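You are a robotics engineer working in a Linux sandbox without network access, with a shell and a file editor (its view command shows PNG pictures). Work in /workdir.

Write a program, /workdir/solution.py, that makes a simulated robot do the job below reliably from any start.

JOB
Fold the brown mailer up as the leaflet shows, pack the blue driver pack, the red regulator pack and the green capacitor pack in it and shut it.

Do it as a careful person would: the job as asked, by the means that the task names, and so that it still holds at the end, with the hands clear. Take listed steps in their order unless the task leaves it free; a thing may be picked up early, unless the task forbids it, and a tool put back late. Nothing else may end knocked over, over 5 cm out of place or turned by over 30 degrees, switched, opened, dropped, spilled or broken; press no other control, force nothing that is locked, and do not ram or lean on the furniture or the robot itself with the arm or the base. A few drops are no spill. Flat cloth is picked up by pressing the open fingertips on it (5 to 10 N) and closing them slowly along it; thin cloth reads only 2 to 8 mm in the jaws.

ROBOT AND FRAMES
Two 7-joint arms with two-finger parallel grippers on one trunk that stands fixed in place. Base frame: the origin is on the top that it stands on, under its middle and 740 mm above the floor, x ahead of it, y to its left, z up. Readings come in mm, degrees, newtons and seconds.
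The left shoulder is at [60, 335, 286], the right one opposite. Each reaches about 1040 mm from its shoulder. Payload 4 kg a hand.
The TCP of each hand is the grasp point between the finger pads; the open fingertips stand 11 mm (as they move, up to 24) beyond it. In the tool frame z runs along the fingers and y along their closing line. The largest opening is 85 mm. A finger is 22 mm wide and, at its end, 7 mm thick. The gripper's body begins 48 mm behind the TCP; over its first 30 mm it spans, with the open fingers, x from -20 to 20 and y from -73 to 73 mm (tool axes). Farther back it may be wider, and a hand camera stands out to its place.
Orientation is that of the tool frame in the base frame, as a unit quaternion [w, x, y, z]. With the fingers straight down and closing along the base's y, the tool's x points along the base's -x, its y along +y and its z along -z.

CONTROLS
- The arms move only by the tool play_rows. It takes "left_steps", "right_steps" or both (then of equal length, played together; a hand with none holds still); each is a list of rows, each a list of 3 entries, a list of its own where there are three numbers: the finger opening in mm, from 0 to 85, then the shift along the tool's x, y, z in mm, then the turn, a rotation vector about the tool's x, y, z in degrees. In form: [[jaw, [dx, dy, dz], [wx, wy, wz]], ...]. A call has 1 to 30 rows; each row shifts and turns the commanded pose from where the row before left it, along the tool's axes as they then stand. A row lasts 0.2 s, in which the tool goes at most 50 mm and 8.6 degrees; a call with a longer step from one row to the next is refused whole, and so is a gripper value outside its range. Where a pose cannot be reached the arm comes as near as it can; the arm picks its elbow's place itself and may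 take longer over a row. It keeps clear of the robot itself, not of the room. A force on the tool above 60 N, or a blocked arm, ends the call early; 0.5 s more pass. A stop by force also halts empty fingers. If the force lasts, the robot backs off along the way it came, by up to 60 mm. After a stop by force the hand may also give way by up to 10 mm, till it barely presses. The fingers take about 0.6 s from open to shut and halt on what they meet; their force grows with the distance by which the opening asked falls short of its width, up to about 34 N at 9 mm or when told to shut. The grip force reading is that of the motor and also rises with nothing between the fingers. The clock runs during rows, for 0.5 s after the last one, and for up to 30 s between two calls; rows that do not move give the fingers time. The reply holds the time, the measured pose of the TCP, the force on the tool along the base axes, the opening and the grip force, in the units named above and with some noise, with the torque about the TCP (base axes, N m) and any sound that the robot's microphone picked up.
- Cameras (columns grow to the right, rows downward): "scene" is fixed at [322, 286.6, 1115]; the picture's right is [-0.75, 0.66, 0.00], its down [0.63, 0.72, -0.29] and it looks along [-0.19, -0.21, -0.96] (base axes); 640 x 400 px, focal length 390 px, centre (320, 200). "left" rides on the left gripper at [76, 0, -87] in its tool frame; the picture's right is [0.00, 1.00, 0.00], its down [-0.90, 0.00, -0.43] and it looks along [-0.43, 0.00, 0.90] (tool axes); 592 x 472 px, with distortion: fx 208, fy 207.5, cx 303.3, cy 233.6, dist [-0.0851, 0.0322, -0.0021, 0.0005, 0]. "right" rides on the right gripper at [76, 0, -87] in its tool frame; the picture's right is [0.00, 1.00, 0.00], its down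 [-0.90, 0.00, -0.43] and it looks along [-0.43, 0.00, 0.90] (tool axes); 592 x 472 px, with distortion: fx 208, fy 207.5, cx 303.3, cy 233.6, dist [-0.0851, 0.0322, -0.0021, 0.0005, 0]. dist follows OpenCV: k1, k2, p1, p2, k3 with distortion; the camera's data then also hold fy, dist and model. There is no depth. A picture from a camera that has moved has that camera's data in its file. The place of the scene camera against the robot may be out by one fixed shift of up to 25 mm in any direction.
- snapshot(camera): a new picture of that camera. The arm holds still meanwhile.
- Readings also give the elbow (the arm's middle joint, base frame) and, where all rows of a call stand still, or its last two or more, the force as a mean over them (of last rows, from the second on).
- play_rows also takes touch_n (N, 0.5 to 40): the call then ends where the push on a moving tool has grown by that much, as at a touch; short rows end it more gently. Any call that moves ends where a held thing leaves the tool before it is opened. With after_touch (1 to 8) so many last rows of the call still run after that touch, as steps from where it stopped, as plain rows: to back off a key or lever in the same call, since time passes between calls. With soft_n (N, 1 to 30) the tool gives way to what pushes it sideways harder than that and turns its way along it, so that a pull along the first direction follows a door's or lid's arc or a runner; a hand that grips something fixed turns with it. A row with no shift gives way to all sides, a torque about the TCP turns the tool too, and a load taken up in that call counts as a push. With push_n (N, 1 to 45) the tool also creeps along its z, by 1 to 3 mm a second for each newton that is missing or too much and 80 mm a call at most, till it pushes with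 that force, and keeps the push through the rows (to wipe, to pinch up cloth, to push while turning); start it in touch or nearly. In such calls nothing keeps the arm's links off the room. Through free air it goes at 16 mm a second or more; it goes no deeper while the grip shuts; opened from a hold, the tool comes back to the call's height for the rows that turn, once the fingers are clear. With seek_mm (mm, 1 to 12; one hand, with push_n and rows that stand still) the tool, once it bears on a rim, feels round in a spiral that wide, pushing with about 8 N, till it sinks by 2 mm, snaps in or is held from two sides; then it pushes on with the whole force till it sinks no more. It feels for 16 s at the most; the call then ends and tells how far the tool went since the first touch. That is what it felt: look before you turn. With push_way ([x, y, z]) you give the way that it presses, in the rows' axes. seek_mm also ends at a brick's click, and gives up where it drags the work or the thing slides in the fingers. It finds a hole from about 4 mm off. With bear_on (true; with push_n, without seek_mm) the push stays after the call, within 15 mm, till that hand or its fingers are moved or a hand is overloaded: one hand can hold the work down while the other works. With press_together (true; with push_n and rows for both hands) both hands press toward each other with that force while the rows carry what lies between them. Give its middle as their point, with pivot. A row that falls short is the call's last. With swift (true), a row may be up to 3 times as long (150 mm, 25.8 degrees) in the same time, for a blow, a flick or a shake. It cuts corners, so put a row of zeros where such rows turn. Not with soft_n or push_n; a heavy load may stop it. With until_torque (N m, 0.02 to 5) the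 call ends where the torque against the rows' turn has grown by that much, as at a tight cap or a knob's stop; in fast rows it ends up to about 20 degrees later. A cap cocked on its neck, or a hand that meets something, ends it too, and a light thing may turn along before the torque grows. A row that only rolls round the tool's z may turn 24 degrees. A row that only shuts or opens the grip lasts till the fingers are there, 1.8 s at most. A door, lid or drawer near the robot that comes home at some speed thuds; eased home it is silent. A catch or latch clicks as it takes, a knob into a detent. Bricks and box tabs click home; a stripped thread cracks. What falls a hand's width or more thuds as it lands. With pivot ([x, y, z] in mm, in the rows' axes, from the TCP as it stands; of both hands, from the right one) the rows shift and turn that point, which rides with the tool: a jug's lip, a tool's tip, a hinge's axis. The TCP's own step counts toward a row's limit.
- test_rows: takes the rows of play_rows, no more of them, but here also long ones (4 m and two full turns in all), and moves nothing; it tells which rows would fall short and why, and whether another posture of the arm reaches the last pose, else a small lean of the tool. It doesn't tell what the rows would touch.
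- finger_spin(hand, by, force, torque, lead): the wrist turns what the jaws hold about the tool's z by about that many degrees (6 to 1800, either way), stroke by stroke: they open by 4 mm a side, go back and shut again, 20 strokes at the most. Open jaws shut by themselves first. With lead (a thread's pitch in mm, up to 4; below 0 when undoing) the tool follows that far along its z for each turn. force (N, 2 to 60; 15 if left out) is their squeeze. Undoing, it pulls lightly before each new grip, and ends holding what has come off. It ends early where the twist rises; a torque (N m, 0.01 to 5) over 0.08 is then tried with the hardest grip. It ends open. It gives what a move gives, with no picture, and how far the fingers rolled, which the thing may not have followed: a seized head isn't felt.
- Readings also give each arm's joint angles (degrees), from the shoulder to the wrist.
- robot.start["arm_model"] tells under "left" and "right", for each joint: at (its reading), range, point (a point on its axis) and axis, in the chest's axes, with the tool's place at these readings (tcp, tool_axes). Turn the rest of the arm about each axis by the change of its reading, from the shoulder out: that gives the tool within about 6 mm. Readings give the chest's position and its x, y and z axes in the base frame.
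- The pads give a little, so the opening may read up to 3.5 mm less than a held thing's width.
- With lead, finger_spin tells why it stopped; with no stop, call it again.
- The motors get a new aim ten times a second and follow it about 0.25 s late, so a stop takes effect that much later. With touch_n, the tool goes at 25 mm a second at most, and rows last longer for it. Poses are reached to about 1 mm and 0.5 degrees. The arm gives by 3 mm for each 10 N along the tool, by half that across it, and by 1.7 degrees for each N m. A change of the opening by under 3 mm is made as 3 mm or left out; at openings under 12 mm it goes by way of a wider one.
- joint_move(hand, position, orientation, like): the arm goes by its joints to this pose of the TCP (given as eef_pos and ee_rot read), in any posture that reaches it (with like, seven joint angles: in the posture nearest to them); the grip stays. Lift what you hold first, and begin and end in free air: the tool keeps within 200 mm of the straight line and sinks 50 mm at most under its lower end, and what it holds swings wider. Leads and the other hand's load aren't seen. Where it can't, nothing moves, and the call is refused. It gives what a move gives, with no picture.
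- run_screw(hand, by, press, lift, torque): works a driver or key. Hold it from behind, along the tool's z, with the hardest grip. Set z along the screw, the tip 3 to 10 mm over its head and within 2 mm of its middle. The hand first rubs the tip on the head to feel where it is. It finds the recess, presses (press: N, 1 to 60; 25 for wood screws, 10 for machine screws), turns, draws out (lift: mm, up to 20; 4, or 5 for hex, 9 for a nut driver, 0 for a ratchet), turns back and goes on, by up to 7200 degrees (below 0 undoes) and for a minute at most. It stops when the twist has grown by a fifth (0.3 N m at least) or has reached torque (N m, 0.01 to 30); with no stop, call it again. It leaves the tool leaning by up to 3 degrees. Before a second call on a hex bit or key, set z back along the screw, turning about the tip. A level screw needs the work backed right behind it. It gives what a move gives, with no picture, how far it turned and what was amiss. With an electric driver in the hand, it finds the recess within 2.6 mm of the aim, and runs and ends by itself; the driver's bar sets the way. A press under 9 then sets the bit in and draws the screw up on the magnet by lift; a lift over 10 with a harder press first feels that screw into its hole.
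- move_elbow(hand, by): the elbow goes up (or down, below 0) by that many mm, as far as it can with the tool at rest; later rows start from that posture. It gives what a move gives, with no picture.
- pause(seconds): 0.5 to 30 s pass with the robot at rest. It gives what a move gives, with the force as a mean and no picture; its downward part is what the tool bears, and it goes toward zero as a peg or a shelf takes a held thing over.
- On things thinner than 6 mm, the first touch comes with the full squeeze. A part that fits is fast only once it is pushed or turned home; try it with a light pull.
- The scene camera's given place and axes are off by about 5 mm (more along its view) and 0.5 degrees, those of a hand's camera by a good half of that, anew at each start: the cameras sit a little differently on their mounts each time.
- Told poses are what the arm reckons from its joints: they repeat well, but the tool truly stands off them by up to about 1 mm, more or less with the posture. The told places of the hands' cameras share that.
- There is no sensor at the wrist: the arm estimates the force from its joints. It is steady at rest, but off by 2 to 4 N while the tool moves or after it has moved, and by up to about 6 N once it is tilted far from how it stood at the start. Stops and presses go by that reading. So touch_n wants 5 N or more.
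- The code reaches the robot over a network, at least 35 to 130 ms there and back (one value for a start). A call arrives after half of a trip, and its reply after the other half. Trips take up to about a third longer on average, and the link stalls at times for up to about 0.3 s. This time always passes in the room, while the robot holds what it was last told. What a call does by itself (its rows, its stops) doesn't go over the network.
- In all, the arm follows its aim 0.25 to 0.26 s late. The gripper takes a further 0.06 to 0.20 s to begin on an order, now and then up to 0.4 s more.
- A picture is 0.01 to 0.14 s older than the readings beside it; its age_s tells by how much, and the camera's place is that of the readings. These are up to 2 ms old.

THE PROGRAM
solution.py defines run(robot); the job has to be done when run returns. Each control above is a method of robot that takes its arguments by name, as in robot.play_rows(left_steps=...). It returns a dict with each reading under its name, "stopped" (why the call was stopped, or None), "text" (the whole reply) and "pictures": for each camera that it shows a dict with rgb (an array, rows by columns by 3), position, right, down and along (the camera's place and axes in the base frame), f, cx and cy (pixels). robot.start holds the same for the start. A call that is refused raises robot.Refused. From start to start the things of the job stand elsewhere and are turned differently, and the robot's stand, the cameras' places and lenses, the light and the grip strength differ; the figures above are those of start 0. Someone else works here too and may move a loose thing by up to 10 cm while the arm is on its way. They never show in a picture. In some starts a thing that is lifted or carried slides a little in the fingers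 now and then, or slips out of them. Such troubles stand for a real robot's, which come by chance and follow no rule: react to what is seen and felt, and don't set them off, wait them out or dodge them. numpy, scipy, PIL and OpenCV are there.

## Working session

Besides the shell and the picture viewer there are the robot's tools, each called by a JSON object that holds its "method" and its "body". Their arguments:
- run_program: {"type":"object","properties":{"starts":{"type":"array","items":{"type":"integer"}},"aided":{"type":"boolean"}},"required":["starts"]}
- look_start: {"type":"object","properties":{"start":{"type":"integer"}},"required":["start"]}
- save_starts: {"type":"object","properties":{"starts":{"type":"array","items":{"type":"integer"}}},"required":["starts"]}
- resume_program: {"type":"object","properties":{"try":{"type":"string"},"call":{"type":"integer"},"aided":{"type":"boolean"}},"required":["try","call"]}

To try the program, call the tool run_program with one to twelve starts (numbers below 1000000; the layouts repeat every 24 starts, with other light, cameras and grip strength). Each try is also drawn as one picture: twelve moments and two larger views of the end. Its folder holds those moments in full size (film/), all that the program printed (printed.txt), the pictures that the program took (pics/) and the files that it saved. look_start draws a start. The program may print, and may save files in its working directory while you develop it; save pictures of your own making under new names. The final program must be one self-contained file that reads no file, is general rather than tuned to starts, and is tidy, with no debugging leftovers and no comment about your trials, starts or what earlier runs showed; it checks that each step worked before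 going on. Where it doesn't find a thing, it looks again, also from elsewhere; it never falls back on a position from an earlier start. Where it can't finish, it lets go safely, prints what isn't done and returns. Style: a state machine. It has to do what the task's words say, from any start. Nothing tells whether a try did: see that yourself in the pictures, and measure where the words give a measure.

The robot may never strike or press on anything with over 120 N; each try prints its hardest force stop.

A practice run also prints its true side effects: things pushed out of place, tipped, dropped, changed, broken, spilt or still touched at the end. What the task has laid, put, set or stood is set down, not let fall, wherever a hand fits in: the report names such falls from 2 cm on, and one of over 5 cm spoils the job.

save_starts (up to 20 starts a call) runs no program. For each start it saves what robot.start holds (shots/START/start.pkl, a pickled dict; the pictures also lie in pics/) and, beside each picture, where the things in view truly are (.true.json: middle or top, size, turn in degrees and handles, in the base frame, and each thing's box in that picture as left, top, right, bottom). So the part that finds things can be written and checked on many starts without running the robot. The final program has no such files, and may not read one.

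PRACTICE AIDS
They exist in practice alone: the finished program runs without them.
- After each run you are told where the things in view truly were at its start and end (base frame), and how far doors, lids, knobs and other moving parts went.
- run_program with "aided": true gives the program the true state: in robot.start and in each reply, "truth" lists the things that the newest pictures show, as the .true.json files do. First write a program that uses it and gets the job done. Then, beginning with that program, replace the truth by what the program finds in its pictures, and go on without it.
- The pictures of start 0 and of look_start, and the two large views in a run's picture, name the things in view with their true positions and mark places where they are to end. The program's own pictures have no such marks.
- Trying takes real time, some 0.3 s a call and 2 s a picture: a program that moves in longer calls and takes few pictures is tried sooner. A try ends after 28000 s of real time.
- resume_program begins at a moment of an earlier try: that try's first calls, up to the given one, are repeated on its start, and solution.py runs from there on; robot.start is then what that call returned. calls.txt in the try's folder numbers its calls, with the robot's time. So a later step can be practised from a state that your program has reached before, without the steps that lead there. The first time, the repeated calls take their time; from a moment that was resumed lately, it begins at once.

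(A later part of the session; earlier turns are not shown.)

```bash
cd /workdir && cat dev/d_bot.py dev/f_ops.py
```

```text
# ---------------------------------------------------------------- moving the hands

class Trouble(Exception):
    """A step went otherwise than planned."""


class Hands:
    """Both arms: keeps the readings and the pose that each hand was last sent to."""

    def __init__(self, robot, arms):
        self.robot, self.arms = robot, arms
        self.reading = dict(robot.start)
        self.aim = {hand: self.pose(hand) for hand in HANDS}
        self.laden, self.clicks, self.overloaded = False, 0, None

    def pose(self, hand):
        w, x, y, z = self.reading[hand + "_ee_rot"]
        return Pose(self.reading[hand + "_eef_pos"], Rotation.from_quat([x, y, z, w]).as_matrix(),
                    np.clip(self.width(hand), 0, 85))

    def width(self, hand):
        return self.reading[hand + "_grip_width"]

    def joints(self, hand):
        return np.array(self.reading[hand + "_joint angles"], float)

    def elbow(self, hand):
        return np.array(self.reading[hand + "_elbow"], float)

    def force(self, hand):
        return np.array(self.reading[hand + "_wrist_force"], float)

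    def note(self, reply):
        self.reading.update(reply)
        self.clicks += "".join(re.findall("heard.*", reply["text"])).count("click")
        overload = re.search(r"(left|right) hand.*(passed its limit|blocked)", reply.get("stopped") or "")
        self.overloaded = overload[1] if overload else self.overloaded
        return reply

    def look(self, camera):
        return self.note(self.robot.snapshot(camera=camera))["pictures"][camera]

    def resync(self, hand):
        self.aim[hand] = self.pose(hand).moved(jaw=self.aim[hand].jaw)

    def rows(self, hand, poses):
        rows, last = [], self.aim[hand]
        for pose in poses:
            spin = Rotation.from_matrix(last.axes.T @ pose.axes).as_rotvec()
            rows.append([pose.jaw, (last.axes.T @ (pose.at - last.at)).tolist(), np.degrees(spin).tolist()])
            last = pose
        return rows

    def ready(self, hand, poses):
        """A hand that turns lets its elbow sink toward the things on the table. This raises a sunken elbow,
        and tells how many of the poses one call may take before the elbow is seen to again."""
        turned = np.cumsum([angle_between(a, b) for a, b in zip([self.aim[hand], *poses], poses[:30])])
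        sag = self.arms[hand].sag(self.pose(hand), self.elbow(hand))
        if turned[-1] > 10 and sag > 50:
            self.note(self.robot.move_elbow(hand=hand, by=sag))
        return max(int(np.searchsorted(turned, 55)), 6)

    def play(self, paths, step=45.0, swing=8.0, **options):
        """Moves the hands along their paths together; returns why that was stopped, or None. Card
        that slips off the fingertips stops a call too: then the rest of the path is taken up again."""
        poses = {hand: spread(self.aim[hand], path, step, swing) for hand, path in paths.items()}
        count = max(len(p) for p in poses.values())
        poses = {hand: p + p[-1:] * (count - len(p)) for hand, p in poses.items()}
        while count:
            length = min(count, *[self.ready(hand, p) for hand, p in poses.items()])
            part = {hand: p[:length] for hand, p in poses.items()}
            steps = {hand + "_steps": self.rows(hand, p) for hand, p in part.items()}
            stopped = self.note(self.robot.play_rows(**steps, **options))["stopped"]
            row = re.search(r"row (\d+)", stopped or "")
            done = min(int(row[1]), length) if row else length
            self.aim.update({hand: p[done - 1] for hand, p in part.items()})
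            short = [hand for hand in part if np.linalg.norm(self.pose(hand).at - self.aim[hand].at) > 25]
            if stopped or short:
                aims = dict(self.aim)
                for hand in HANDS:
                    self.resync(hand)
                if self.laden or "left the tool" not in (stopped or ""):
                    return stopped or f"the {short[0]} arm fell short"
                for hand in HANDS:
                    if hand not in paths and np.linalg.norm(aims[hand].at - self.aim[hand].at) > 2:
                        self.go(hand, [aims[hand]])
                return self.play({hand: p[done:] or p[-1:] for hand, p in poses.items()}, step, swing, **options)
            poses, count = {hand: p[done:] for hand, p in poses.items()}, count - done
        return None

    def go(self, hand, path, step=45.0, swing=8.0):
        stopped = self.play({hand: path}, step, swing)
        if stopped:
            raise Trouble(stopped)

    def joints_allow(self, hand, path):
        poses = [path[i] for i in np.unique(np.linspace(0, len(path) - 1, 30).astype(int))]
        text = self.robot.test_rows(**{hand + "_steps": self.rows(hand, poses)})["text"]
        return all(float(miss) <= 4 for miss in re.findall(r"short by ([\d.]+) mm", text))

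    def joint_move(self, hand, pose, like):
        """Says whether the robot found a way to the pose."""
        x, y, z, w = Rotation.from_matrix(pose.axes).as_quat().tolist()
        try:
            reply = self.robot.joint_move(hand=hand, position=pose.at.tolist(), orientation=[w, x, y, z],
                                          like=[float(angle) for angle in like])
        except self.robot.Refused:
            return False
        self.note(reply)
        self.resync(hand)
        if reply["stopped"]:
            raise Trouble(reply["stopped"])
        return True


# ---------------------------------------------------------------- hand paths, in the mailer's frame

CLEAR_HEIGHT = 330.0
SQUARE = 88.5
FRONT_CREASE, BACK_CREASE = vec(0, -HALF_WIDTH, CARD / 2), vec(0, HALF_WIDTH, CARD / 2)


class Way:
    """One way to do a step: the stages of the working hand's path, the other hand's holds and the angles that
    these set, the points that need the table under them, and the take of a pack that needs room."""

    def __init__(self, stages, holds=(), held=(), feet=(), take=None):
        self.stages, self.holds, self.held, self.feet, self.take = stages, holds, dict(held), feet, take
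        self.work = [pose for stage in stages for pose in stage]


def way_up(pose):
    """Straight up till the hand is over the mailer, then on to the clear height, turning upright."""
    righted = Rotation.align_vectors([-EZ], [pose.axes[:, 2]])[0].as_matrix() @ pose.axes
    return [pose.raised(200), Pose(pose.raised(CLEAR_HEIGHT).at, righted, pose.jaw)]


def from_above(path):
    return [*way_up(path[0])[::-1], *path, *way_up(path[-1])]


def corner_at(point, axes, corner=(0, 0), jaw=0.0, rows=1):
    """The pose that puts a point of the fingertips (x and y in the tool's frame) at `point`."""
    return Pose(np.asarray(point, float) - axes @ vec(*corner, tip_reach(jaw)), axes, jaw, rows)


class Crease:
    """A crease lying on the table, with the fingertip poses for raising the panel beyond it."""

    def __init__(self, point, out):
        self.point, self.out = vec(*point, 0), vec(*out, 0)

    def tip(self, far, high, tilt, rows=1):
        """Shut fingers leaning outward, their leading edge so far out from the crease and so high."""
        axes = lean(self.out, tilt) @ upright(self.out)
        return corner_at(self.point + far * self.out + high * EZ, axes, (-FINGER_HALF_WIDTH, 0), rows=rows)

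    def behind(self, radius, angle, tilt, rows=1):
        """The leading edge on the outer face of the panel when that stands at `angle`."""
        return self.tip(radius * cos(angle) + CARD / 2 * sin(angle),
                        CARD / 2 + radius * sin(angle) - CARD / 2 * cos(angle), tilt, rows)


def press(point, axes, depth, pull):
    """Comes down on the card with shut fingers, bears on it, and pulls against the push that it is to take."""
    path = [tip_at(point + lift * EZ, axes, toward=(-EZ,), rows=rows) for lift, rows in ((80, 1), (7, 1), (-depth, 3))]
    return [*path, path[-1].moved(pull, rows=3)]


def pinch(shut, jaw):
    return [shut.back(75, jaw), shut.moved(jaw=jaw), shut.moved(rows=4)]


def front_pinches(height, jaw):
    """The ways to take the standing front wall by its faces, each under (x, camera side, lean)."""
    choices = [(s * x, s * camera, s * tilt) for s in (1, -1)
               for x, camera, tilt in ((45, -1, 20), (45, 1, 20), (25, 1, 0), (25, -1, 30))]
    return {(x, camera, tilt): pinch(corner_at((x, -HALF_WIDTH, height), lean(EX, tilt) @ upright(camera * EX))
                                     .swung(EX, FRONT_CREASE, 90 - SQUARE), jaw)
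            for x, camera, tilt in choices}


DEEP_PINCHES, SHALLOW_PINCHES = front_pinches(14, 45), front_pinches(52, 32)


def cages():
    """Pairs of paths that each slide a fingertip into a nook of the flat blank, so that the two carry it;
    the firmest come first."""
    nooks = {"wing": ((172, 138), (124, 132)), "flap": ((125, 275), (95, 246.5)), "ear": ((188, -94), (162, -68.5))}

    def slide(name, side, camera, tilt):
        start, end = (vec(side * x, y, 0) for x, y in nooks[name])
        return [tip_at(point + z * EZ, lean(-side * EX, tilt) @ upright(camera * EX), toward=(-EZ,), rows=rows)
                for point, z, rows in ((start, 70, 1), (start, 7, 1), (start, -2, 2), (end, -2, 6))]

    slides = {key: slide(*key) for key in product(nooks, (1, -1), (1, -1), (0, 12))}
    pairs = [(a, b) for a in slides for b in slides if a[1] != b[1] and "wing" in (a[0], b[0]) and 0 in (a[3], b[3])]
    return [(slides[a], slides[b]) for a, b in sorted(pairs, key=lambda pair: (pair[0][0] != pair[1][0], pair[0][3] + pair[1][3]))]


CAGES = cages()


def pushing(angles, name, x, y, axes, top=None, rows=1):
    """Shut fingers against the outer face of a panel, the middle of their tips level with the panel's
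    point (x, y). `top` is the y of a free edge that the fingers cross."""
    frame, shift = panel_frames(angles)[name]
    corners = tip_corners(axes, 0.0) @ frame
    middle = corners.mean(0)
    corners = corners - middle
    if top is not None:
        shaft = -axes[:, 2] @ frame
        corners = np.vstack([corners, corners + np.outer((top - y - corners[:, 1]) / shaft[1], shaft)])
    return Pose(frame @ (vec(x, y, -corners[:, 2].max()) - middle) + shift, axes, 0.0, rows)


def front_wall_ways(angles, floor):
    """Lifts the wall's edge by friction, gets under it, and folds it so far over that it springs back upright."""
    ways = []
    for s in (1, -1):
        crease = Crease((-25 * s, -HALF_WIDTH), (0, -1))
        lift = [crease.tip(74, 25, 0), crease.tip(74, 8, 0), crease.tip(74, floor, 0, 2), crease.tip(74, floor, 0),
                crease.tip(58, floor, 0, 3), crease.tip(58, floor, 0, 4),
                *[crease.behind(58, a, 0) for a in (5, 12, 20, 28, 36, 45)], crease.behind(58, 45, 0, 12),
                crease.behind(80, 45, 0)]
        fold = [crease.tip(85, 20, 25), crease.tip(80, 9, 25), crease.tip(62, 9, 25)]
        fold += [crease.behind(52, a, tilt) for a, tilt in ((20, 25), (30, 30), (45, 35), (60, 35), (75, 35), (90, 35),
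                                                            (105, 35), (120, 32), (135, 28), (147, 24), (159, 22))]
        leave = [fold[-1].kept(7.5), *[crease.behind(52, a, 30) for a in (135, 120, 105, 90, 70)], crease.tip(45, 70, 30)]
        stages = [(lift if angles["front"] < 15 else []) + fold + leave]
        for toward, tilt, camera in ((45, 15, 0), (45, 15, 90), (45, 15, 180), (0, 25, 0), (0, 25, 90), (0, 13, 90)):
            axes = lean(vec(s * cos(toward), sin(toward), 0), tilt) @ upright((s * cos(camera), sin(camera)))
            ways.append(Way(stages, [press(vec(20 * s, 44, CARD), axes, 14, -8 * EY)], feet=[(20 * s, 42), (0, -30)]))
    return ways


def tipped(pose, side, degrees):
    """The pose of a hand that holds the mailer once that is tipped up at one side."""
    return pose.swung(EY, vec(-side * HALF_LENGTH, 0, 0), -degrees * side)


def back_wall_ways():
    """Tips the blank sideways to get under the flap, raises lid and wall together, then comes in
    low behind the wall and folds that over."""
    ways = []
    hold = press(vec(0, -10, CARD), lean(-EY, 17) @ upright(-EY), 11, 3 * EY)
    for side in (1, -1):
        crease = Crease((42 * side, HALF_WIDTH), (0, 1))
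        under = [crease.tip(265, 50, 38), crease.tip(265, 15, 38), crease.tip(228, 15, 38)]
        fold = [crease.behind(*step) for step in ((224, 5, 38), (220, 15, 38), (218, 30, 40), (216, 45, 45), (216, 60, 45),
                                                  (216, 75, 45), (216, 90, 45), (216, 102, 45), (216, 102, 45, 12),
                                                  (216, 80, 50), (216, 60, 55), (200, 35, 55))]
        low = [crease.behind(*step) for step in ((55, 55, 55), (55, 70, 55), (52, 85, 50), (52, 100, 45), (52, 115, 40),
                                                 (52, 128, 35), (52, 138, 30))]
        fold += [crease.tip(90, 48, 55), *low, low[-1].kept(7.5), *low[-2::-1], crease.tip(90, 40, 55), crease.tip(190, 60, 55)]
        for (x, _, _), grip in DEEP_PINCHES.items():
            if x * side > 0:
                ways.append(Way([under, fold], [grip, [tipped(grip[-1], side, 12)], hold], feet=[(0, -50), (0, 30)]))
    return ways


def ear_path(angles, wall, side):
    """Swings an ear round its crease from behind, far enough for it to spring back square."""
    if wall == "back":
        steps = ((0, 36, 40, 5), (30, 32, 40, 8), (60, 28, 38, 10), (90, 22, 35, 12), (120, 20, 30, 14),
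                 (140, 20, 27, 15), (157, 20, 25, 15))
    else:
        steps = [(a, 38, 15, ahead) for a, ahead in ((-35, 5), (0, 5), (30, 3), (60, 0), (90, 0), (120, 0), (140, 0), (155, 0))]
    way, out, name = (1 if wall == "back" else -1), side * EX, (wall + " ear", side)
    sweep = [pushing({**angles, name: angle}, name, side * (EAR_CREASE + 38), way * (HALF_WIDTH + high),
                     lean(out, tilt) @ lean(-EY, ahead) @ upright(out), top=way * (HALF_WIDTH + 62))
             for angle, high, tilt, ahead in steps]
    first, last = sweep[0].moved((0, 14 * way, 0)), sweep[-4].moved(15 * out)
    return [first.back(70), first, *sweep, sweep[-1].kept(4.5), *sweep[-2:-5:-1], last, last.back(70)]


def ear_ways(angles, side, walls):
    angles = {**angles, "front": SQUARE}
    stages = [ear_path(angles, wall, side) for wall in walls]
    return [Way([[path[0].moved((0, 0, 50)), *path] for path in stages], [grip])
            for (x, _, tilt), grip in DEEP_PINCHES.items() if x * side < 0 and tilt != 0]


def roll_pose(side, x, z, tilt, jaw, back=True, rows=1):
    """The tip of the finger nearer the middle at (x, z), by its back or by its pad."""
    axes = lean(side * EX, tilt) @ upright(-EY)
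    inner = -np.sign(side * axes[0, 1])
    return corner_at((side * x, -8, z), axes, (0, inner * (jaw / 2 + FINGER_THICKNESS * back)), jaw, rows)


def roll_stages(angles, side):
    """Gets under the inner wall, carries it up and over, pinches it against the outer wall, and presses
    the tabs home. A side that is partly rolled already is taken up from where it stands."""
    under = [roll_pose(side, x, z, 40, 0) for x, z in ((265, 60), (262, 10), (222, 10))]
    up = [roll_pose(side, 98 + r * cos(a), 1.5 + r * sin(a), tilt, jaw) for a, r, tilt, jaw in
          ((12, 122, 40, 0), (25, 120, 40, 0), (40, 119, 40, 0), (55, 118, 38, 30), (70, 117, 34, 60),
           (85, 116, 30, 60), (100, 114, 28, 60))]
    over = [roll_pose(side, 93 - 50 * sin(a), 68 + 50 * cos(a), tilt, jaw, rows=2) for a, tilt, jaw in
            ((40, 28, 60), (60, 28, 60), (80, 25, 58), (100, 20, 52))]
    down = [roll_pose(side, x, z, tilt, jaw, False, 3) for x, z, tilt, jaw in
            ((52, 45, 14, 50), (51, 31, 8, 51), (60, 18, 3, 41), (72, 11, 0, 28), (82, 10, 0, 18))]
    shut = corner_at((side * 94.5, -8, 10), upright(-EY), rows=5)
    seat = [shut.moved(jaw=15, rows=3), shut, shut.moved(jaw=6, rows=6), shut.moved((0, 0, -8), 6, 4),
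            shut.moved((0, 0, -8), 6, 3), shut.moved((0, 0, -6), 15, 4)]
    home = [shut.moved(jaw=26, rows=2), shut.moved((0, 0, 74), 26)]
    home += [shut.moved((0, 14, z - 10), rows=rows) for z, rows in ((84, 4), (74, 1), (62, 4), (62, 4), (84, 2))]
    if angles["inner", side] == 90:
        return [[roll_pose(side, 58, z, 3, 52, False) for z in (120, 45)], down[2:], seat, home]
    if angles["outer", side] > 25:
        beside = [over[1].moved((side * x, 0, z), rows=rows) for x, z, rows in ((80, 70, 1), (80, -8, 1), (35, -8, 4))]
        return [beside[:2], beside[2:] + over[1:] + down, seat, home]
    return [under, up + over + down, seat, home]


def side_ways(angles, side):
    """The first side is rolled with the back wall held square by its far ear, the second by the front wall."""
    stages, feet = roll_stages(angles, side), [(85 * side, 0), (-85 * side, 10)]
    if angles["inner", -side] == 90:
        return [Way(stages, [grip, [tipped(grip[-1], side, 8)]], feet=feet)
                for (x, _, tilt), grip in DEEP_PINCHES.items() if x * side < 0 and tilt != 0]
    ways = []
    for ahead in (20, 30):
        shut = corner_at((-side * EAR_CREASE, 28, 30), lean(-EY, ahead) @ upright(-EY))
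        rise = [shut.swung(EX, BACK_CREASE, a - 90, 2) for a in np.linspace(angles["back"], SQUARE + 2, 5)]
        ways.append(Way(stages, [pinch(rise[0], 40) + rise[1:], [tipped(rise[-1], side, 8)]], {"back": 90.0}, feet))
    return ways


class Grasp:
    """A way to hold a pack across its width or by its ends, in the pack's frame and so far `off` its middle. The hand
    leans along the pads (tilt) and a little across them (cant); where it comes in askew, the shutting fingers turn
    the pack straight."""

    def __init__(self, name, camera, tilt, by_ends=False, cant=0, skew=0, off=0):
        self.name, self.width = name, PACKS[name][0 if by_ends else 1]
        self.awkwardness = abs(tilt) + abs(cant) + abs(skew)
        axes = turn(EZ, 90 * by_ends) @ lean(EY, cant) @ lean(EX, tilt) @ upright(camera * EX)
        shut = tip_at(vec(0, 0, 3 if cant else 8), axes, self.width, toward=(-EZ,)).moved(jaw=0, rows=4)
        wide = min(85, self.width + 30 + abs(skew))
        self.take = Place(off, 0, skew).poses([shut.moved((0, 0, 70), wide), shut.moved(jaw=wide), shut])
        self.shut = shut.moved(off * EX, rows=4)

    def put(self, place, height):
        """Down from above and away again, with the pack's underside coming to rest at `height`."""
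        down = place.poses([self.shut.moved((0, 0, height))])[0]
        return [down.moved((0, 0, 100 - height)), down, down.moved(jaw=self.width + 10, rows=4),
                down.moved((0, 0, 100 - height), self.width + 10)]


def grasps(name, tilts, **how):
    return [Grasp(name, camera, tilt, **how) for tilt in tilts for camera in (1, -1) if camera * tilt <= CAMERA_UNDER]


def grasp_kinds(name):
    """All grasps of a pack in groups, the surest first."""
    end = PACKS[name][0] / 2 - 15
    for offs in ((0,), (end, -end)):
        yield [grasp for off in offs for grasp in grasps(name, ALL_TILTS, off=off)]
        if PACKS[name][0] < 80 and offs == (0,):
            yield grasps(name, ALL_TILTS, by_ends=True)
        yield [grasp for off, cant in product(offs, (14, -14)) for grasp in grasps(name, ALL_TILTS, cant=cant, off=off)]
        for tilts, skews in ((PACKING_TILTS, (20, -20)), (PACKING_TILTS, (38, -38)), (STEEP_TILTS, (20, -20, 38, -38))):
            yield [grasp for off, skew in product(offs, skews) for grasp in grasps(name, tilts, skew=skew, off=off)]


def tipping_paths(height):
    """Ways to take a standing pack by its top, turn it, and lean it over till it topples, in its own frame."""
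    paths = []
    for spin, way, camera, tilt in product((0, 45, -45, 90, -90), (1, -1), (1, -1), (0, 25, -25)):
        shut = tip_at(vec(0, 0, height - 15), lean(EX, tilt) @ upright(camera * EX), 22, toward=(-EZ,)).moved(jaw=0, rows=4)
        over = [shut.swung(EX, vec(0, 11 * way, 0), -way * angle, 3) for angle in np.linspace(0, bearing(22, height) + 11, 4)]
        opened = over[-1].moved(jaw=33, rows=4)
        paths.append([shut.moved((0, 0, 70), 70), shut.moved(jaw=70), shut,
                      *Place(0, 0, spin).poses([*over, opened, opened.back(60, rows=8)])])
    return paths


CAMERA_UNDER = 45
PACKING_TILTS, STEEP_TILTS = (0, 20, -20, 33, -33), (45, -45, 55, -55)
ALL_TILTS = (*PACKING_TILTS, 10, -10, *STEEP_TILTS)
BERTHS = {"red": (-33, 7, 90, CARD), "green": (28, 7, 90, CARD), "blue": (0, -8, 0, CARD + 22)}


def packing_ways(take):
    """Red and green lie across the box and blue along it on top of them; the hand keeps off the lid."""
    x, y, yaw, height = BERTHS[take.grasp.name]
    ways = []
    for berth in (Place(x, y, yaw), Place(x, y, yaw + 180)):
        path = take.grasp.put(berth, height)
        camera, _, fingers = path[0].axes.T
        if fingers[1] > -0.01 and (camera[1] < 0.1 or fingers[1] > 0.3):
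            ways.append(Way([path], feet=[(x, y)], take=take))
    return ways


def with_panel(angles, name, path):
    """Poses given on the flat blank, carried along with one of its panels."""
    axes, shift = panel_frames(angles)[name]
    return [Pose(axes @ pose.at + shift, axes @ pose.axes, pose.jaw, pose.rows) for pose in path]


def edgewise(side, slope, camera):
    """Tool axes for straddling the flat blank from one side of its far end."""
    z, x = vec(-side * cos(slope), -sin(slope), 0), camera * vec(-side * sin(slope), cos(slope), 0)
    return np.column_stack([x, np.cross(z, x), z])


def far_pinches(side):
    return [grip for (x, _, tilt), grip in SHALLOW_PINCHES.items() if x * side < 0 and tilt != 0]


def flap_ways(angles):
    """Takes the tuck flap by a corner and turns it round its crease."""
    ways = []
    for side, slope, camera in product((1, -1), (20, 45), (1, -1)):
        shut = corner_at((58 * side, 275, CARD / 2), edgewise(side, slope, camera))
        take = with_panel(angles, "flap", pinch(shut, 45))
        over, back = ([with_panel({**angles, "flap": a}, "flap", [shut])[0] for a in np.linspace(start, end, count)[1:]]
                      for start, end, count in ((angles["flap"], 116, 13), (116, 70, 6)))
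        opened = back[-1].moved(jaw=35, rows=4)
        stages = [take, [*over, over[-1].kept(5), *back, opened, opened.back(75)]]
        ways += [Way(stages, [grip]) for grip in far_pinches(side)]
    return ways


def wing_ways(angles, side, fold):
    """One finger swings the wing round its crease, and squeezes it toward the other, which is behind the lid."""
    ways = []
    for slope, camera in product((30, 45), (1, -1)):
        axes = edgewise(side, slope, camera)

        def at(angle, jaw=None, rows=1, radius=44):
            out, normal = vec(side * cos(angle), 0, sin(angle)), vec(-side * sin(angle), 0, cos(angle))
            point = vec(side * WING_CREASE, 180, CARD / 2) + radius * out - CARD / 2 * normal
            jaw = point[2] if jaw is None else jaw
            edge = np.sign(axes[2, 1]) * (jaw / 2 + FINGER_THICKNESS * (angle < 90))
            return corner_at(point, axes, (camera * FINGER_HALF_WIDTH, edge), jaw, rows)

        sweep = [at(a, 66, 2, radius) for a, radius in ((-20, 52), (0, 50), (20, 53), (40, 55), (60, 55), (80, 52), (100, 48))]
        sweep += [at(115, 52, 2, 46), at(130, 40, 2)]
        squeeze = [at(fold - 8, rows=2), at(fold, rows=2), at(fold, rows=33)]
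        leave = [at(130, 40, 2), at(115, 50, 2), at(100, 60, 2), at(75, 60, 2)]
        path = with_panel(angles, "lid", [sweep[0].back(60), *sweep, *squeeze, *leave, leave[-1].back(60)])
        ways += [Way([path], [grip]) for grip in far_pinches(side)]
    return ways


def lid_pose(angles, camera, lid, tilt, jaw, short=44, rows=1):
    """One fingertip on the lid, so far short of the flap's crease, and the other ahead of it."""
    axes = lean(EY, tilt) @ upright(camera * EX)
    point = on_panel({**angles, "lid": lid}, "lid", 0, 241 - short, 0)
    return corner_at(point, axes, (0, np.sign(axes[1, 1]) * jaw / 2), jaw, rows)


def wedge_pose(angles, camera, lid, flap):
    """One fingertip on the lid and one on the flap, which sets both their angles."""
    angles = {**angles, "lid": lid, "flap": flap}
    chord = on_panel(angles, "flap", 0, 241 + 36, 0) - on_panel(angles, "lid", 0, 241 - 44, 0)
    return lid_pose(angles, camera, lid, np.degrees(np.arctan2(chord[2], -chord[1])), np.linalg.norm(chord), rows=3)


def lid_ways(angles):
    """Brings the lid down with the flap held in behind the front wall, while the other hand bears on a side wall."""
    ways = []
    for side in (1, -1):
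        camera = -side
        push = [lid_pose(angles, camera, lid, 27, 85, 17) for lid in np.linspace(min(angles["lid"] - 6, 20), 36, 5)]
        push.append(lid_pose(angles, camera, 36, 27, 85, rows=2))
        tuck = [wedge_pose(angles, camera, lid, flap) for lid, flap in
                ((37, 68), (41, 84), (45, 99), (49, 112), (53, 124), (59, 126), (65, 126))]
        shut = [lid_pose(angles, camera, lid, tilt, tuck[-1].jaw, rows=3) for lid, tilt in ((72, -14), (78, -7), (84, -2), (90, 0))]
        home = [corner_at((0, -30, z), upright(camera * EX), rows=5) for z in (105, 68)]
        stages = [[push[0].back(60), *push], tuck, shut, home]
        for tilt in (24, 28):
            axes = lean(side * EX, tilt) @ upright(side * EX)
            hold = [corner_at((side * x, -8, z), axes, (-2, 0), 66, rows)
                    for x, z, rows in ((114, 130, 1), (99.5, 77, 1), (99.5, 58, 3))]
            ways.append(Way(stages, [hold], feet=[(side * 80, -8)]))
    return ways
```

```bash
cd /workdir && cat dev/h_job.py
```

```text
# ---------------------------------------------------------------- the robot at the table

STATIONS = ((340, 400), (290, 110))
SURVEY_HEIGHT, EYE_HEIGHT = 470.0, 440.0
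CAMERA_PLACE = vec(76, 0, -87)


class Bench:
    """What the robot believes about the things on the table, and the moves that all steps share."""

    def __init__(self, robot):
        self.arms = {hand: Arm(hand, robot.start) for hand in HANDS}
        self.hands, self.aimed_at = Hands(robot, self.arms), {}
        self.cameras = {hand: Camera() for hand in HANDS}
        self.room = self.place = self.holding = self.fetching = self.just_found = None
        self.angles, self.outcomes = dict.fromkeys(PANELS, 0.0), [{}]
        self.loose, self.packed, self.latched, self.visits = {}, set(), set(), Counter()

    def balls(self, hand, path):
        at, axes = sampled(path)
        slack, joints, elbow, wrist = self.arms[hand].follow(at[None], axes[None])
        return slack[0], joints[0], self.arms[hand].balls(at, axes, elbow[0], wrist[0])

    def present_balls(self, hand):
        pose, arm = self.hands.pose(hand), self.arms[hand]
        return arm.balls(pose.at, pose.axes, self.hands.elbow(hand), pose.at - arm.tool * pose.axes[:, 2])

    def rise(self, hand):
        if self.hands.aim[hand].at[2] < CLEAR_HEIGHT - 10:
            stopped = self.hands.play({hand: way_up(self.hands.aim[hand])})
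            if stopped and self.hands.pose(hand).at[2] < 190:
                raise Trouble(stopped)

    def nearest(self, hand, poses):
        """Of these poses, the one within easy reach that the joints get to soonest."""
        at, axes = np.array([[p.at] for p in poses]), np.array([[p.axes] for p in poses])
        slack, joints, _, _ = self.arms[hand].follow(at, axes)
        strain = 20 * np.maximum(EASY_SLACK - slack, 0) + 5 * np.abs(joints[:, 0, 2])
        best = np.argmin(np.abs(joints[:, 0] - self.hands.joints(hand)).max(1) + strain)
        return poses[best], joints[best, 0]

    def stand_aside(self, hand):
        """A hand that is hemmed in by the robot first comes straight forward, where its arm can unwind."""
        spot = vec(400, 430 * SIDE[hand], CLEAR_HEIGHT + 40)
        poses = [Pose(spot, upright((cos(a), sin(a))), 0) for a in range(0, 360, 30)]
        self.rise(hand)
        aim = self.hands.aim[hand]
        if np.linalg.norm(aim.at - spot) > 20 and not self.hands.joint_move(hand, *self.nearest(hand, poses)):
            self.hands.play({hand: [aim.moved(max(330 - aim.at[0], 0) * EX)]})
            for goals in ([self.hands.aim[hand]], poses):
                self.hands.joint_move(hand, *self.nearest(hand, goals))

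    def make_way(self, hand, path):
        """Sends the other hand aside if it is idle and near this hand's way."""
        other = OTHER[hand]
        if other not in (self.holding or {}):
            _, _, balls = self.balls(hand, [self.hands.aim[hand].raised(CLEAR_HEIGHT), *path])
            if (gap(balls, ARM_BALLS, self.present_balls(other), ARM_BALLS).min() < 100
                    or SIDE[other] * (self.hands.pose(other).at[1] - path[0].at[1]) < 100):
                self.stand_aside(other)

    def travel(self, hand, pose, joints):
        """Through the free air over the table, by way of the place aside if need be; says whether it got there."""
        self.rise(hand)
        self.make_way(hand, [pose])
        if self.hands.joint_move(hand, pose, joints):
            return True
        for idle in (OTHER[hand], hand):
            if idle not in (self.holding or {}):
                self.stand_aside(idle)
        return self.hands.joint_move(hand, pose, joints)

    def hover(self, hand, path):
        """Takes the hand over the beginning of a path, in the posture that suits all of it. If the robot
        finds none, later plans keep off this path."""
        path = from_above(path)
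        poses = [Pose(at, axes, 0) for at, axes in zip(*sampled(path))]
        self.make_way(hand, path)
        self.aimed_at[hand] = min(poses, key=lambda pose: pose.at[2])
        self.arms[hand].refused.append(self.aimed_at[hand])
        for joints in postures(self.balls(hand, path)[1][0]):
            if self.travel(hand, path[0], joints) and self.hands.joints_allow(hand, poses):
                self.arms[hand].refused.pop()
                return
        raise Trouble(f"the joints of the {hand} arm do not allow the move")

    # -- looking

    def view(self, hand):
        """A view with the fingers out of the way, unless they have a load."""
        if not self.hands.laden and self.hands.aim[hand].jaw < 85:
            self.hands.go(hand, [self.hands.aim[hand].moved(jaw=85, rows=3)])
        return self.glance(hand)

    def glance(self, hand):
        picture, other = self.hands.look(hand), OTHER[hand]
        arms = {arm: np.column_stack([self.present_balls(arm), ARM_BALLS]) for arm in HANDS}
        return View(picture, self.cameras[hand], np.vstack([
            POST_BALLS, arms[hand][:8], gripper_balls(self.hands.pose(hand), self.hands.laden),
            arms[other], gripper_balls(self.hands.pose(other), False)]))

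    def look_around(self, hand, x, y):
        """Four views from one station, with the hand rolled by a quarter turn between them."""
        spot = vec(x, y, SURVEY_HEIGHT)
        out = bearing(*(spot - self.arms[hand].shoulder)[1::-1])
        poses = [Pose(spot, upright((cos(out + a), sin(out + a))), 85) for a in (-135, -45, 45, 135)]
        first, joints = self.nearest(hand, [poses[0], poses[-1]])
        self.travel(hand, first, joints)
        views = [self.view(hand)]
        for pose in poses[1:] if first is poses[0] else poses[-2::-1]:
            self.hands.go(hand, [pose], swing=23)
            views.append(self.view(hand))
        return views

    def look_everywhere(self, attempt):
        """Views of the whole table, from other stations at each attempt."""
        ahead, aside = ((0, 0), (60, -50), (-40, 30))[attempt % 3]
        for hand in HANDS:
            self.rise(hand)
        return [view for x, y in STATIONS for hand in HANDS
                for view in self.look_around(hand, x + ahead, (y + aside) * SIDE[hand])]

    def outlooks(self, hand, eye, point):
        """The poses within reach that have the hand's camera at `eye`, leaning toward the point."""
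        out = (eye - point) * (1, 1, 0) + 0.1 * EX
        tilt = lean(out, min(bearing(np.linalg.norm(out), EYE_HEIGHT), 24))
        poses = [Pose(eye - axes @ CAMERA_PLACE, axes, 85)
                 for axes in (tilt @ upright((cos(a), sin(a))) for a in range(0, 360, 30))]
        return [pose for pose in poses if pose.at[0] > 165
                and Reach(self.arms[hand], self.room, [pose, pose], Sites([0, 0, 0])).slack[0] >= LEAST_SLACK]

    def look_at(self, point, ahead):
        """Views of a point from so far ahead of it, one by each hand that can get to its own side of it;
        failing that, one by the nearer hand from wherever it can."""
        x, y = np.clip(point[0] + ahead, 200, 470), np.clip(point[1], self.room.ends[0] + 150, self.room.ends[1] - 150)
        goals = {hand: [pose for pose in self.outlooks(hand, vec(x, y + 150 * SIDE[hand], EYE_HEIGHT), point)
                        if SIDE[hand] * (pose.at[1] - y) > 105] for hand in HANDS}
        if not any(goals.values()):
            hand = "left" if y > 0 else "right"
            goals = {hand: self.outlooks(hand, vec(320, np.clip(y, -500, 500), EYE_HEIGHT), point)}
        goals = {hand: self.nearest(hand, poses) for hand, poses in goals.items() if poses}
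        for hand in sorted(goals, key=lambda hand: SIDE[hand] * (self.hands.pose(hand).at[1] - y)):
            self.travel(hand, *goals[hand])
        return [self.view(hand) for hand in goals] or self.look_everywhere(0)

    def figure(self, angles=()):
        return Figure(MAILER, self.place, {**self.angles, **dict(angles)})

    def expect(self, hope, *others):
        """Notes the creases that the coming step should bend, and how else it might end."""
        self.outcomes = [hope, {name: self.angles[name] for name in hope}, *others]

    def mailer_in(self, views, reach):
        """The mailer as these views show it, sought within `reach` of where it was; None if they do not."""
        figure = unfolded(self.figure(), views, self.outcomes)
        if not figure.borne_out(views, 0.8):
            found = [located(self.figure(outcome), views, spots(self.place.origin, reach, 15), range(0, 360, 6))
                     for outcome in self.outcomes]
            place = max(found, key=lambda trial: trial.score(views)).place
            moved = unfolded(Figure(MAILER, place, self.angles), views, self.outcomes)
            figure = max(figure, moved, key=lambda trial: trial.score(views))
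        return figure if figure.borne_out(views, 0.72) else None

    def inspect(self):
        """Finds the mailer and the angles of its creases; whatever is not as hoped gets a second look."""
        views = self.look_at(self.place.origin, 40)
        figure = self.mailer_in(views, 150)
        if figure is None or any(abs(figure.angles[name] - angle) > 12 for name, angle in self.outcomes[0].items()):
            views += self.look_at((figure or self).place.origin, 180 if self.place.x < 340 else -140)
            figure = self.mailer_in(views, 150)
        if figure is None:
            views = self.look_everywhere(self.visits["recover"])
            figure = self.mailer_in(views, 600)
        if figure is None:
            raise Trouble("the mailer is not to be seen")
        self.place, self.angles, self.outcomes = figure.place, squared(figure.angles), [{}]
        for name in self.loose:
            self.see_pack(name, views, 130, 0.75)
        return views

    def confirm(self, hand):
        """Looks whether the mailer still lies where the step was planned for, and takes up small shifts."""
        views = [self.view(hand)]
        figure = fitted(self.figure(), views, dict.fromkeys(loose_creases(self.angles), 2.0), place_doubt=4.0)
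        share, count = figure.support(views)
        if count > 30:
            if share < 0.55 or not figure.place.near(self.place, 15, 6):
                raise Trouble("the mailer is not where it was")
            self.place = figure.place

    def see_pack(self, name, views, reach, share=0.6):
        """Seeks a loose pack where it was and then within `reach` of there, and says whether it was found."""
        known = self.loose.get(name, Place(250, 0, 0))
        figure = fitted(pack_figure(name, known), views, {}, reaches=(4, 3, 2), place_doubt=2.0)
        if name not in self.loose or not figure.borne_out(views, 0.8):
            figure = located(figure, views, spots(known.origin, reach, 10), range(0, 180, 12))
            if not (figure.borne_out(views, share) and figure.colourful(views)):
                return False
        self.loose[name] = Place(figure.place.x, figure.place.y, known.yaw + wrap(2 * (figure.place.yaw - known.yaw)) / 2)
        return True

    def see_packed(self, name, views):
        """Counts a pack as packed if enough of its colour shows inside the mailer, and says whether it does."""
        length, width, height = PACKS[name]
        inside = self.place.to_base(list(product(range(-80, 81, 4), range(-48, 49, 4), [BERTHS[name][3] + height])))
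        colour = "pale green" if name == "green" else name
        if 16 * np.nansum(seen_as(colour, views, inside), 1).max() > 0.2 * length * width:
            del self.loose[name]
            self.packed.add(name)
        return name in self.packed

    def stance_of(self, name, views, reach):
        """How a pack most likely stands, within `reach` of where it was, and its figure then."""
        known = self.loose[name]
        figures = {stance: located(pack_figure(name, known, stance), views, spots(known.origin, reach, 10), range(0, 180, 12))
                   for stance in STANCES}
        return max(figures.items(), key=lambda found: found[1].score(views, 2.0))

    def find_pack(self, name):
        """Looks for a pack that got away: where it was last, in the mailer, and then all over the table."""
        self.just_found = name
        views = self.look_at(self.loose[name].origin, 60)
        if (self.stance_of(name, views, 200)[0] == "flat" and self.see_pack(name, views, 200)
                or self.latched and self.see_packed(name, self.look_at(self.place.origin, 130))):
            return
        views = self.look_everywhere(self.visits["recover"])
        stance, figure = self.stance_of(name, views, 1500)
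        if stance != "flat" and figure.borne_out(views, 0.75) and figure.colourful(views):
            self.loose[name] = figure.place
            self.lay_flat(figure)
            views = self.look_at(figure.place.origin, 60)
        if not self.see_pack(name, views, 1500):
            raise Trouble(f"the {name} pack is not to be seen")

    # -- holding the mailer

    def follow(self, hand, path, step=15.0, swing=8.0):
        """Plays a path that is given in the mailer's frame; the way to its beginning is through free air."""
        path = self.place.poses(path)
        self.approach(hand, path[0])
        self.hands.go(hand, path, step, swing)

    def approach(self, hand, pose):
        aim = self.hands.aim[hand]
        if np.linalg.norm(pose.at - aim.at) > 60:
            self.hands.go(hand, [pose.raised(min(200, aim.at[2])), pose])

    def withdraw(self, hand, jaw, distance=75):
        """Opens the fingers, draws them back and rises; straight up if the way back is barred."""
        opened = self.hands.aim[hand].moved(jaw=jaw, rows=4 if jaw else 1)
        away = [opened.back(distance), *way_up(opened.back(distance))]
        self.make_way(hand, away)
        if self.hands.play({hand: [opened, *away]}):
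            self.rise(hand)

    def let_go(self):
        for hand, path in (self.holding or {}).items():
            if self.hands.aim[hand].at[2] < CLEAR_HEIGHT - 10:
                self.withdraw(hand, path[0].jaw)
        self.holding = None

    def back_off(self):
        """Takes both hands out of the work, the one that holds the mailer last."""
        if self.hands.laden:
            self.put_back()
        for hand in HANDS:
            aim = self.hands.aim[hand]
            if hand not in (self.holding or {}) and aim.at[2] < CLEAR_HEIGHT - 10:
                jaw = aim.jaw if self.hands.width(hand) < aim.jaw + 1 else min(self.hands.width(hand) + 25, 85)
                self.withdraw(hand, jaw, 0 if self.fetching else 75)
        self.let_go()

    def take_hold(self, grip):
        """Holds the mailer as `grip` says (a path for each hand in it), unless that is so already."""
        if same_grip(grip, self.holding):
            return
        self.let_go()
        for hand, path in grip.items():
            self.hover(hand, self.place.poses(path))
            self.confirm(hand)
            self.holding = {**(self.holding or {}), hand: path}
            self.follow(hand, path, 12)
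            if path[-1].jaw < path[0].jaw and not 1.0 < self.hands.width(hand) < 9.0:
                raise Trouble("the fingers did not get the card")
        self.holding = grip

    def bear_down(self, hand, force):
        """Presses on along the fingers till the hand bears on the mailer with about this force."""
        deeper = np.clip(0.45 * (force - self.hands.force(hand)[2]), 0, 10)
        self.hands.go(hand, [self.hands.aim[hand].back(-deeper, rows=3)])

    def check_bearing(self, hand):
        if self.hands.force(hand)[2] < 10:
            raise Trouble("the holding hand does not bear on the mailer")

    def drag(self, grip, places):
        self.take_hold(grip)
        slides = {hand: [place.poses([path[-1].moved()])[0] for place in places] for hand, path in grip.items()}
        hand, path = next(iter(grip.items()))
        self.make_way(hand, slides[hand])
        stopped = self.hands.play(slides)
        pose = self.hands.pose(hand)
        spin = pose.axes @ path[-1].axes.T
        yaw = np.degrees(np.arctan2(spin[1, 0], spin[0, 0]))
        self.place = Place(*(pose.at - turn(EZ, yaw) @ path[-1].at)[:2], yaw) if stopped else places[-1]
        if stopped:
            raise Trouble(stopped)

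    def plan(self, ways, shapes=({},)):
        planner = Planner(self.arms, self.room, self.place, self.angles, self.loose)
        return planner.plan(ways, shapes, planner.grips(self.packed))

    def prepare(self, ways, shapes=({},)):
        """Clears the way, slides the mailer to where the step can be done, takes hold of it, and brings
        the working hand over it. Returns the way chosen and that hand."""
        for _ in range(5):
            plan = self.plan(ways, shapes)
            if plan is None:
                for arm in self.arms.values():
                    arm.refused.clear()
                raise Trouble("no place was found where the arms can do this")
            if not plan.blocking:
                break
            self.set_aside(plan.blocking[0], [place.origin for _, places in plan.drags for place in places])
        else:
            raise Trouble("packs keep lying in the way")
        for grip, places in plan.drags:
            self.drag(grip, places)
        if plan.way.holds:
            self.take_hold({OTHER[plan.worker]: plan.way.holds[0]})
            self.expect(plan.way.held)
            self.angles.update(plan.way.held)
            self.hover(plan.worker, self.place.poses(plan.way.work))
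            self.confirm(plan.worker)
        else:
            self.let_go()
        return plan.way, plan.worker

    # -- packs

    def able(self, hand, path, sites):
        return Reach(self.arms[hand], self.room, from_above(path), sites).slack

    def takes(self, choices, leeway=0.0):
        """Those of the grasps that a hand can reach."""
        site = Sites.at(self.loose[choices[0].name])
        reaches = [(grasp, hand, Reach(self.arms[hand], self.room, from_above(grasp.take), site, leeway))
                   for grasp in choices for hand in HANDS]
        return [Take(grasp, hand, reach) for grasp, hand, reach in reaches if reach.slack[0] >= LEAST_SLACK]

    def unhindered(self, takes):
        """Those of the takes that keep clear of the mailer, which is slid away first if there are none."""
        for _ in range(2):
            card = self.place.to_base(mailer_points(self.angles))
            clear = [take for take in takes if card[:, 2].max() < 9 or take.room_left(card[card[:, 2] > 8]) > 8]
            if clear or not takes:
                return clear
            plan = self.plan([Way([[Pose(vec(0, 0, CLEAR_HEIGHT), upright(EX), 0)]], take=take) for take in takes[:6]])
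            for grip, places in plan.drags if plan else []:
                self.drag(grip, places)
            self.let_go()
        return []

    def check_load(self):
        hand, grasp = self.fetching
        if abs(self.hands.width(hand) + 1.5 - grasp.width) > 6.5:
            raise Trouble(f"the fingers do not have the {grasp.name} pack")

    def check_place(self, hand, name):
        """Looks whether a pack still lies where the hand is going for it, and takes up small shifts."""
        planned, must_show, self.just_found = self.loose[name], name != self.just_found, None
        if not self.see_pack(name, [self.view(hand)], 130) and must_show or not self.loose[name].near(planned, 25, 20):
            raise Trouble(f"the {name} pack is not where it was")

    def check_between(self, hand, name):
        """From this close a pack shows poorly, so it has to be plainly elsewhere to count as moved."""
        views, planned = [self.view(hand)], self.loose[name]
        there = fitted(pack_figure(name, planned), views, {}, reaches=(4, 3, 2), place_doubt=2.0)
        best = located(there, views, spots(planned.origin, 70, 10), range(0, 180, 12))
        if best.score(views, 2.0) > there.score(views, 2.0) + 10 and not best.place.near(planned, 12, 360):
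            raise Trouble(f"the {name} pack is not between the fingers")

    def pick(self, hand, grasp):
        """Comes down round a pack by feel, with a look before that and another before the fingers shut."""
        name, self.fetching = grasp.name, (hand, grasp)
        above, around, shut = grasp.take
        self.hover(hand, self.loose[name].poses(grasp.take))
        self.approach(hand, self.loose[name].poses([above.moved((0, 0, 40))])[0])
        self.check_place(hand, name)
        place = self.loose[name]
        self.hands.go(hand, place.poses([above, around.moved((0, 0, 27))]), 25)
        if self.hands.play({hand: place.poses([around])}, 3, touch_n=6):
            raise Trouble(f"a finger came down on the {name} pack")
        self.check_between(hand, name)
        self.hands.go(hand, place.poses([shut]))
        self.check_load()
        self.hands.laden = True

    def lay_flat(self, figure):
        """Leans a standing pack over till it lies down, by the hand and toward the side that has most room."""
        card = self.place.to_base(mailer_points(self.angles))
        place, best = figure.place, (LEAST_SLACK, None, None)
        for hand, path in product(HANDS, tipping_paths(figure.points[:, 2].max())):
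            reach = Reach(self.arms[hand], self.room, from_above(path), Sites.at(place))
            room = min(reach.slack[0], gap(reach.balls[0], ARM_BALLS, card, 0).min() + 10, EASY_SLACK)
            if room > best[0]:
                best = (room, hand, place.poses(path))
        _, hand, path = best
        if hand is None:
            raise Trouble("a standing pack cannot be laid flat")
        self.hover(hand, path)
        self.hands.go(hand, path, 20)
        self.rise(hand)

    def room_for(self, name, points):
        """How much room a pack would have at each of these points of the table."""
        card = self.place.to_base(mailer_points(self.angles))
        return np.min([self.room.inside(points) + 10, self.room.clutter_gap(points) - 20, post_gap(points) - 10,
                       cKDTree(card[:, :2]).query(points[:, :2])[0] - 20,
                       *[pack_gap(other, at, points) - 40 for other, at in self.loose.items() if other != name]], 0)

    def carry_path(self, hand, start, goal):
        """A low way over the table that keeps the hand and its load off the mailer and the robot."""
        card = self.place.to_base(mailer_points(self.angles))
        spin = Rotation.from_matrix(goal.axes @ start.axes.T).as_rotvec(degrees=True)[2]
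        middle = (start.at + goal.at) / 2
        vias = [middle, *self.place.to_base([(-150, -60, 0), (150, -60, 0)]), *[middle + shift * EX for shift in (80, 160)]]
        best = (np.inf, None)
        for rise, via, swing in product((0, 50), vias, (spin, spin - 360 * np.sign(spin))):
            corners = np.array([start.at, vec(*via[:2], middle[2]), goal.at]) + rise * EZ
            lengths = np.cumsum([0, *np.linalg.norm(np.diff(corners, axis=0), axis=1)]) + np.arange(3)
            path = [Pose([np.interp(share * lengths[-1], lengths, c) for c in corners.T], turn(EZ, share * swing) @ start.axes, 0)
                    for share in np.linspace(0, 1, int(lengths[-1] / 40 + abs(swing) / 20) + 2)]
            slack, joints, balls = self.balls(hand, [start, *path, goal])
            load = np.array([p.at + 20 * p.axes[:, 2] for p in path])
            free = min(gap(balls, ARM_BALLS, card, 0).min(), post_gap(balls[:, 8:], ARM_BALLS[8:], hand).min(), post_gap(load, 55).min(),
                       self.room.clutter_gap(balls, ARM_BALLS).min(), self.room.clutter_gap(load, 55).min())
            low = load[np.abs(self.place.from_base(load)[:, :2]).max(1) > 40]
            free = min(free, gap(low, vec(52), card[card[:, 2] > 80], 0) if len(low) and (card[:, 2] > 80).any() else 99)
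            overhang = np.maximum(30 - self.room.inside(load), 0).max()
            cost = lengths[-1] + abs(swing) + 3 * rise + 10 * overhang
            if slack >= LEAST_SLACK / 2 and free > 3 and joints[:, 1].min() > 8 and cost < best[0]:
                best = (cost, [*path, goal])
        return best[1]

    def carry(self, hand, path):
        """Lifts the pack in the hand and takes it over the beginning of `path`."""
        start = self.hands.aim[hand].raised(path[0].at[2])
        self.hands.go(hand, [start], 30)
        route = self.carry_path(hand, start, path[0])
        if route:
            self.make_way(hand, route + path[1:2])
        if route and self.hands.joints_allow(hand, route + path[1:2]):
            self.hands.go(hand, route, 30)
        else:
            self.hover(hand, path)
            self.approach(hand, path[0])

    def set_down(self, hand, path, highest=14.0):
        """Lowers the pack until it touches, which may be so much above the expected height, and lets go."""
        over, down, opened, away = path
        self.hands.go(hand, [over])
        stopped = self.hands.play({hand: [down.moved((0, 0, -2))]}, 5, touch_n=8)
        if self.hands.width(hand) < 8 or stopped and self.hands.pose(hand).at[2] - down.at[2] > highest:
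            raise Trouble("the pack did not get down to its place")
        self.hands.laden = False
        self.hands.go(hand, [self.hands.aim[hand].moved(jaw=max(opened.jaw, self.hands.width(hand) + 8), rows=5), away], 25)
        self.rise(hand)

    def put_back(self):
        """Returns the pack to where it was taken from; one that is gone is sought under the hand."""
        hand, grasp = self.fetching
        self.hands.play({hand: [self.hands.aim[hand].moved(jaw=0, rows=6)]})
        if self.hands.width(hand) > 8:
            path = grasp.put(self.loose[grasp.name], 0)
            self.carry(hand, path)
            self.set_down(hand, path, np.inf)
        else:
            self.hands.laden = False
            self.loose[grasp.name] = Place(*self.hands.pose(hand).at[:2], 0)

    def set_aside(self, name, busy=()):
        """Moves a loose pack to a spot away from the work, from which a hand can take it nearly upright."""
        self.let_go()
        place = self.loose[name]
        kinds = (self.unhindered(self.takes(kind, leeway)) for leeway in (0, 3, 5) for kind in grasp_kinds(name))
        takes = next(filter(None, kinds), [])
        rows = np.array(list(product(range(0, 500, 30), range(-600, 601, 30), range(0, 360, 30))), float)
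        points = np.column_stack([rows[:, :2], np.full(len(rows), 11)])
        busy = np.array([vec(250, 0, 0), self.place.origin, *busy])
        away = np.minimum(np.linalg.norm(points[:, None] - busy, axis=2).min(1), 470)
        cost = 0.15 * np.linalg.norm(points - place.origin, axis=1) + 0.1 * np.abs(wrap(rows[:, 2] - place.yaw)) - away
        keep = np.flatnonzero(self.room_for(name, points) > 60)
        keep = keep[np.argsort(cost[keep])[:1500]]
        sites, best = Sites(rows[keep]), (np.inf,)
        again = np.max([self.able(hand, [g.shut], sites) for g in grasps(name, (0, 20, -20)) for hand in HANDS], 0)
        for take in takes:
            slack = np.minimum(self.able(take.hand, [take.grasp.shut], sites), again)
            total = np.where(slack >= LEAST_SLACK + 2, cost[keep] + take.cost / 3, np.inf)
            if total.min() < best[0]:
                best = (total.min(), take.hand, take.grasp, Place(*sites.rows[total.argmin()]))
        if best[0] == np.inf:
            raise Trouble(f"the {name} pack cannot be moved")
        _, hand, grasp, spot = best
        path = grasp.put(spot, 0)
        self.pick(hand, grasp)
        self.carry(hand, path)
        self.set_down(hand, path)
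        self.loose[name], self.fetching = spot, None
```

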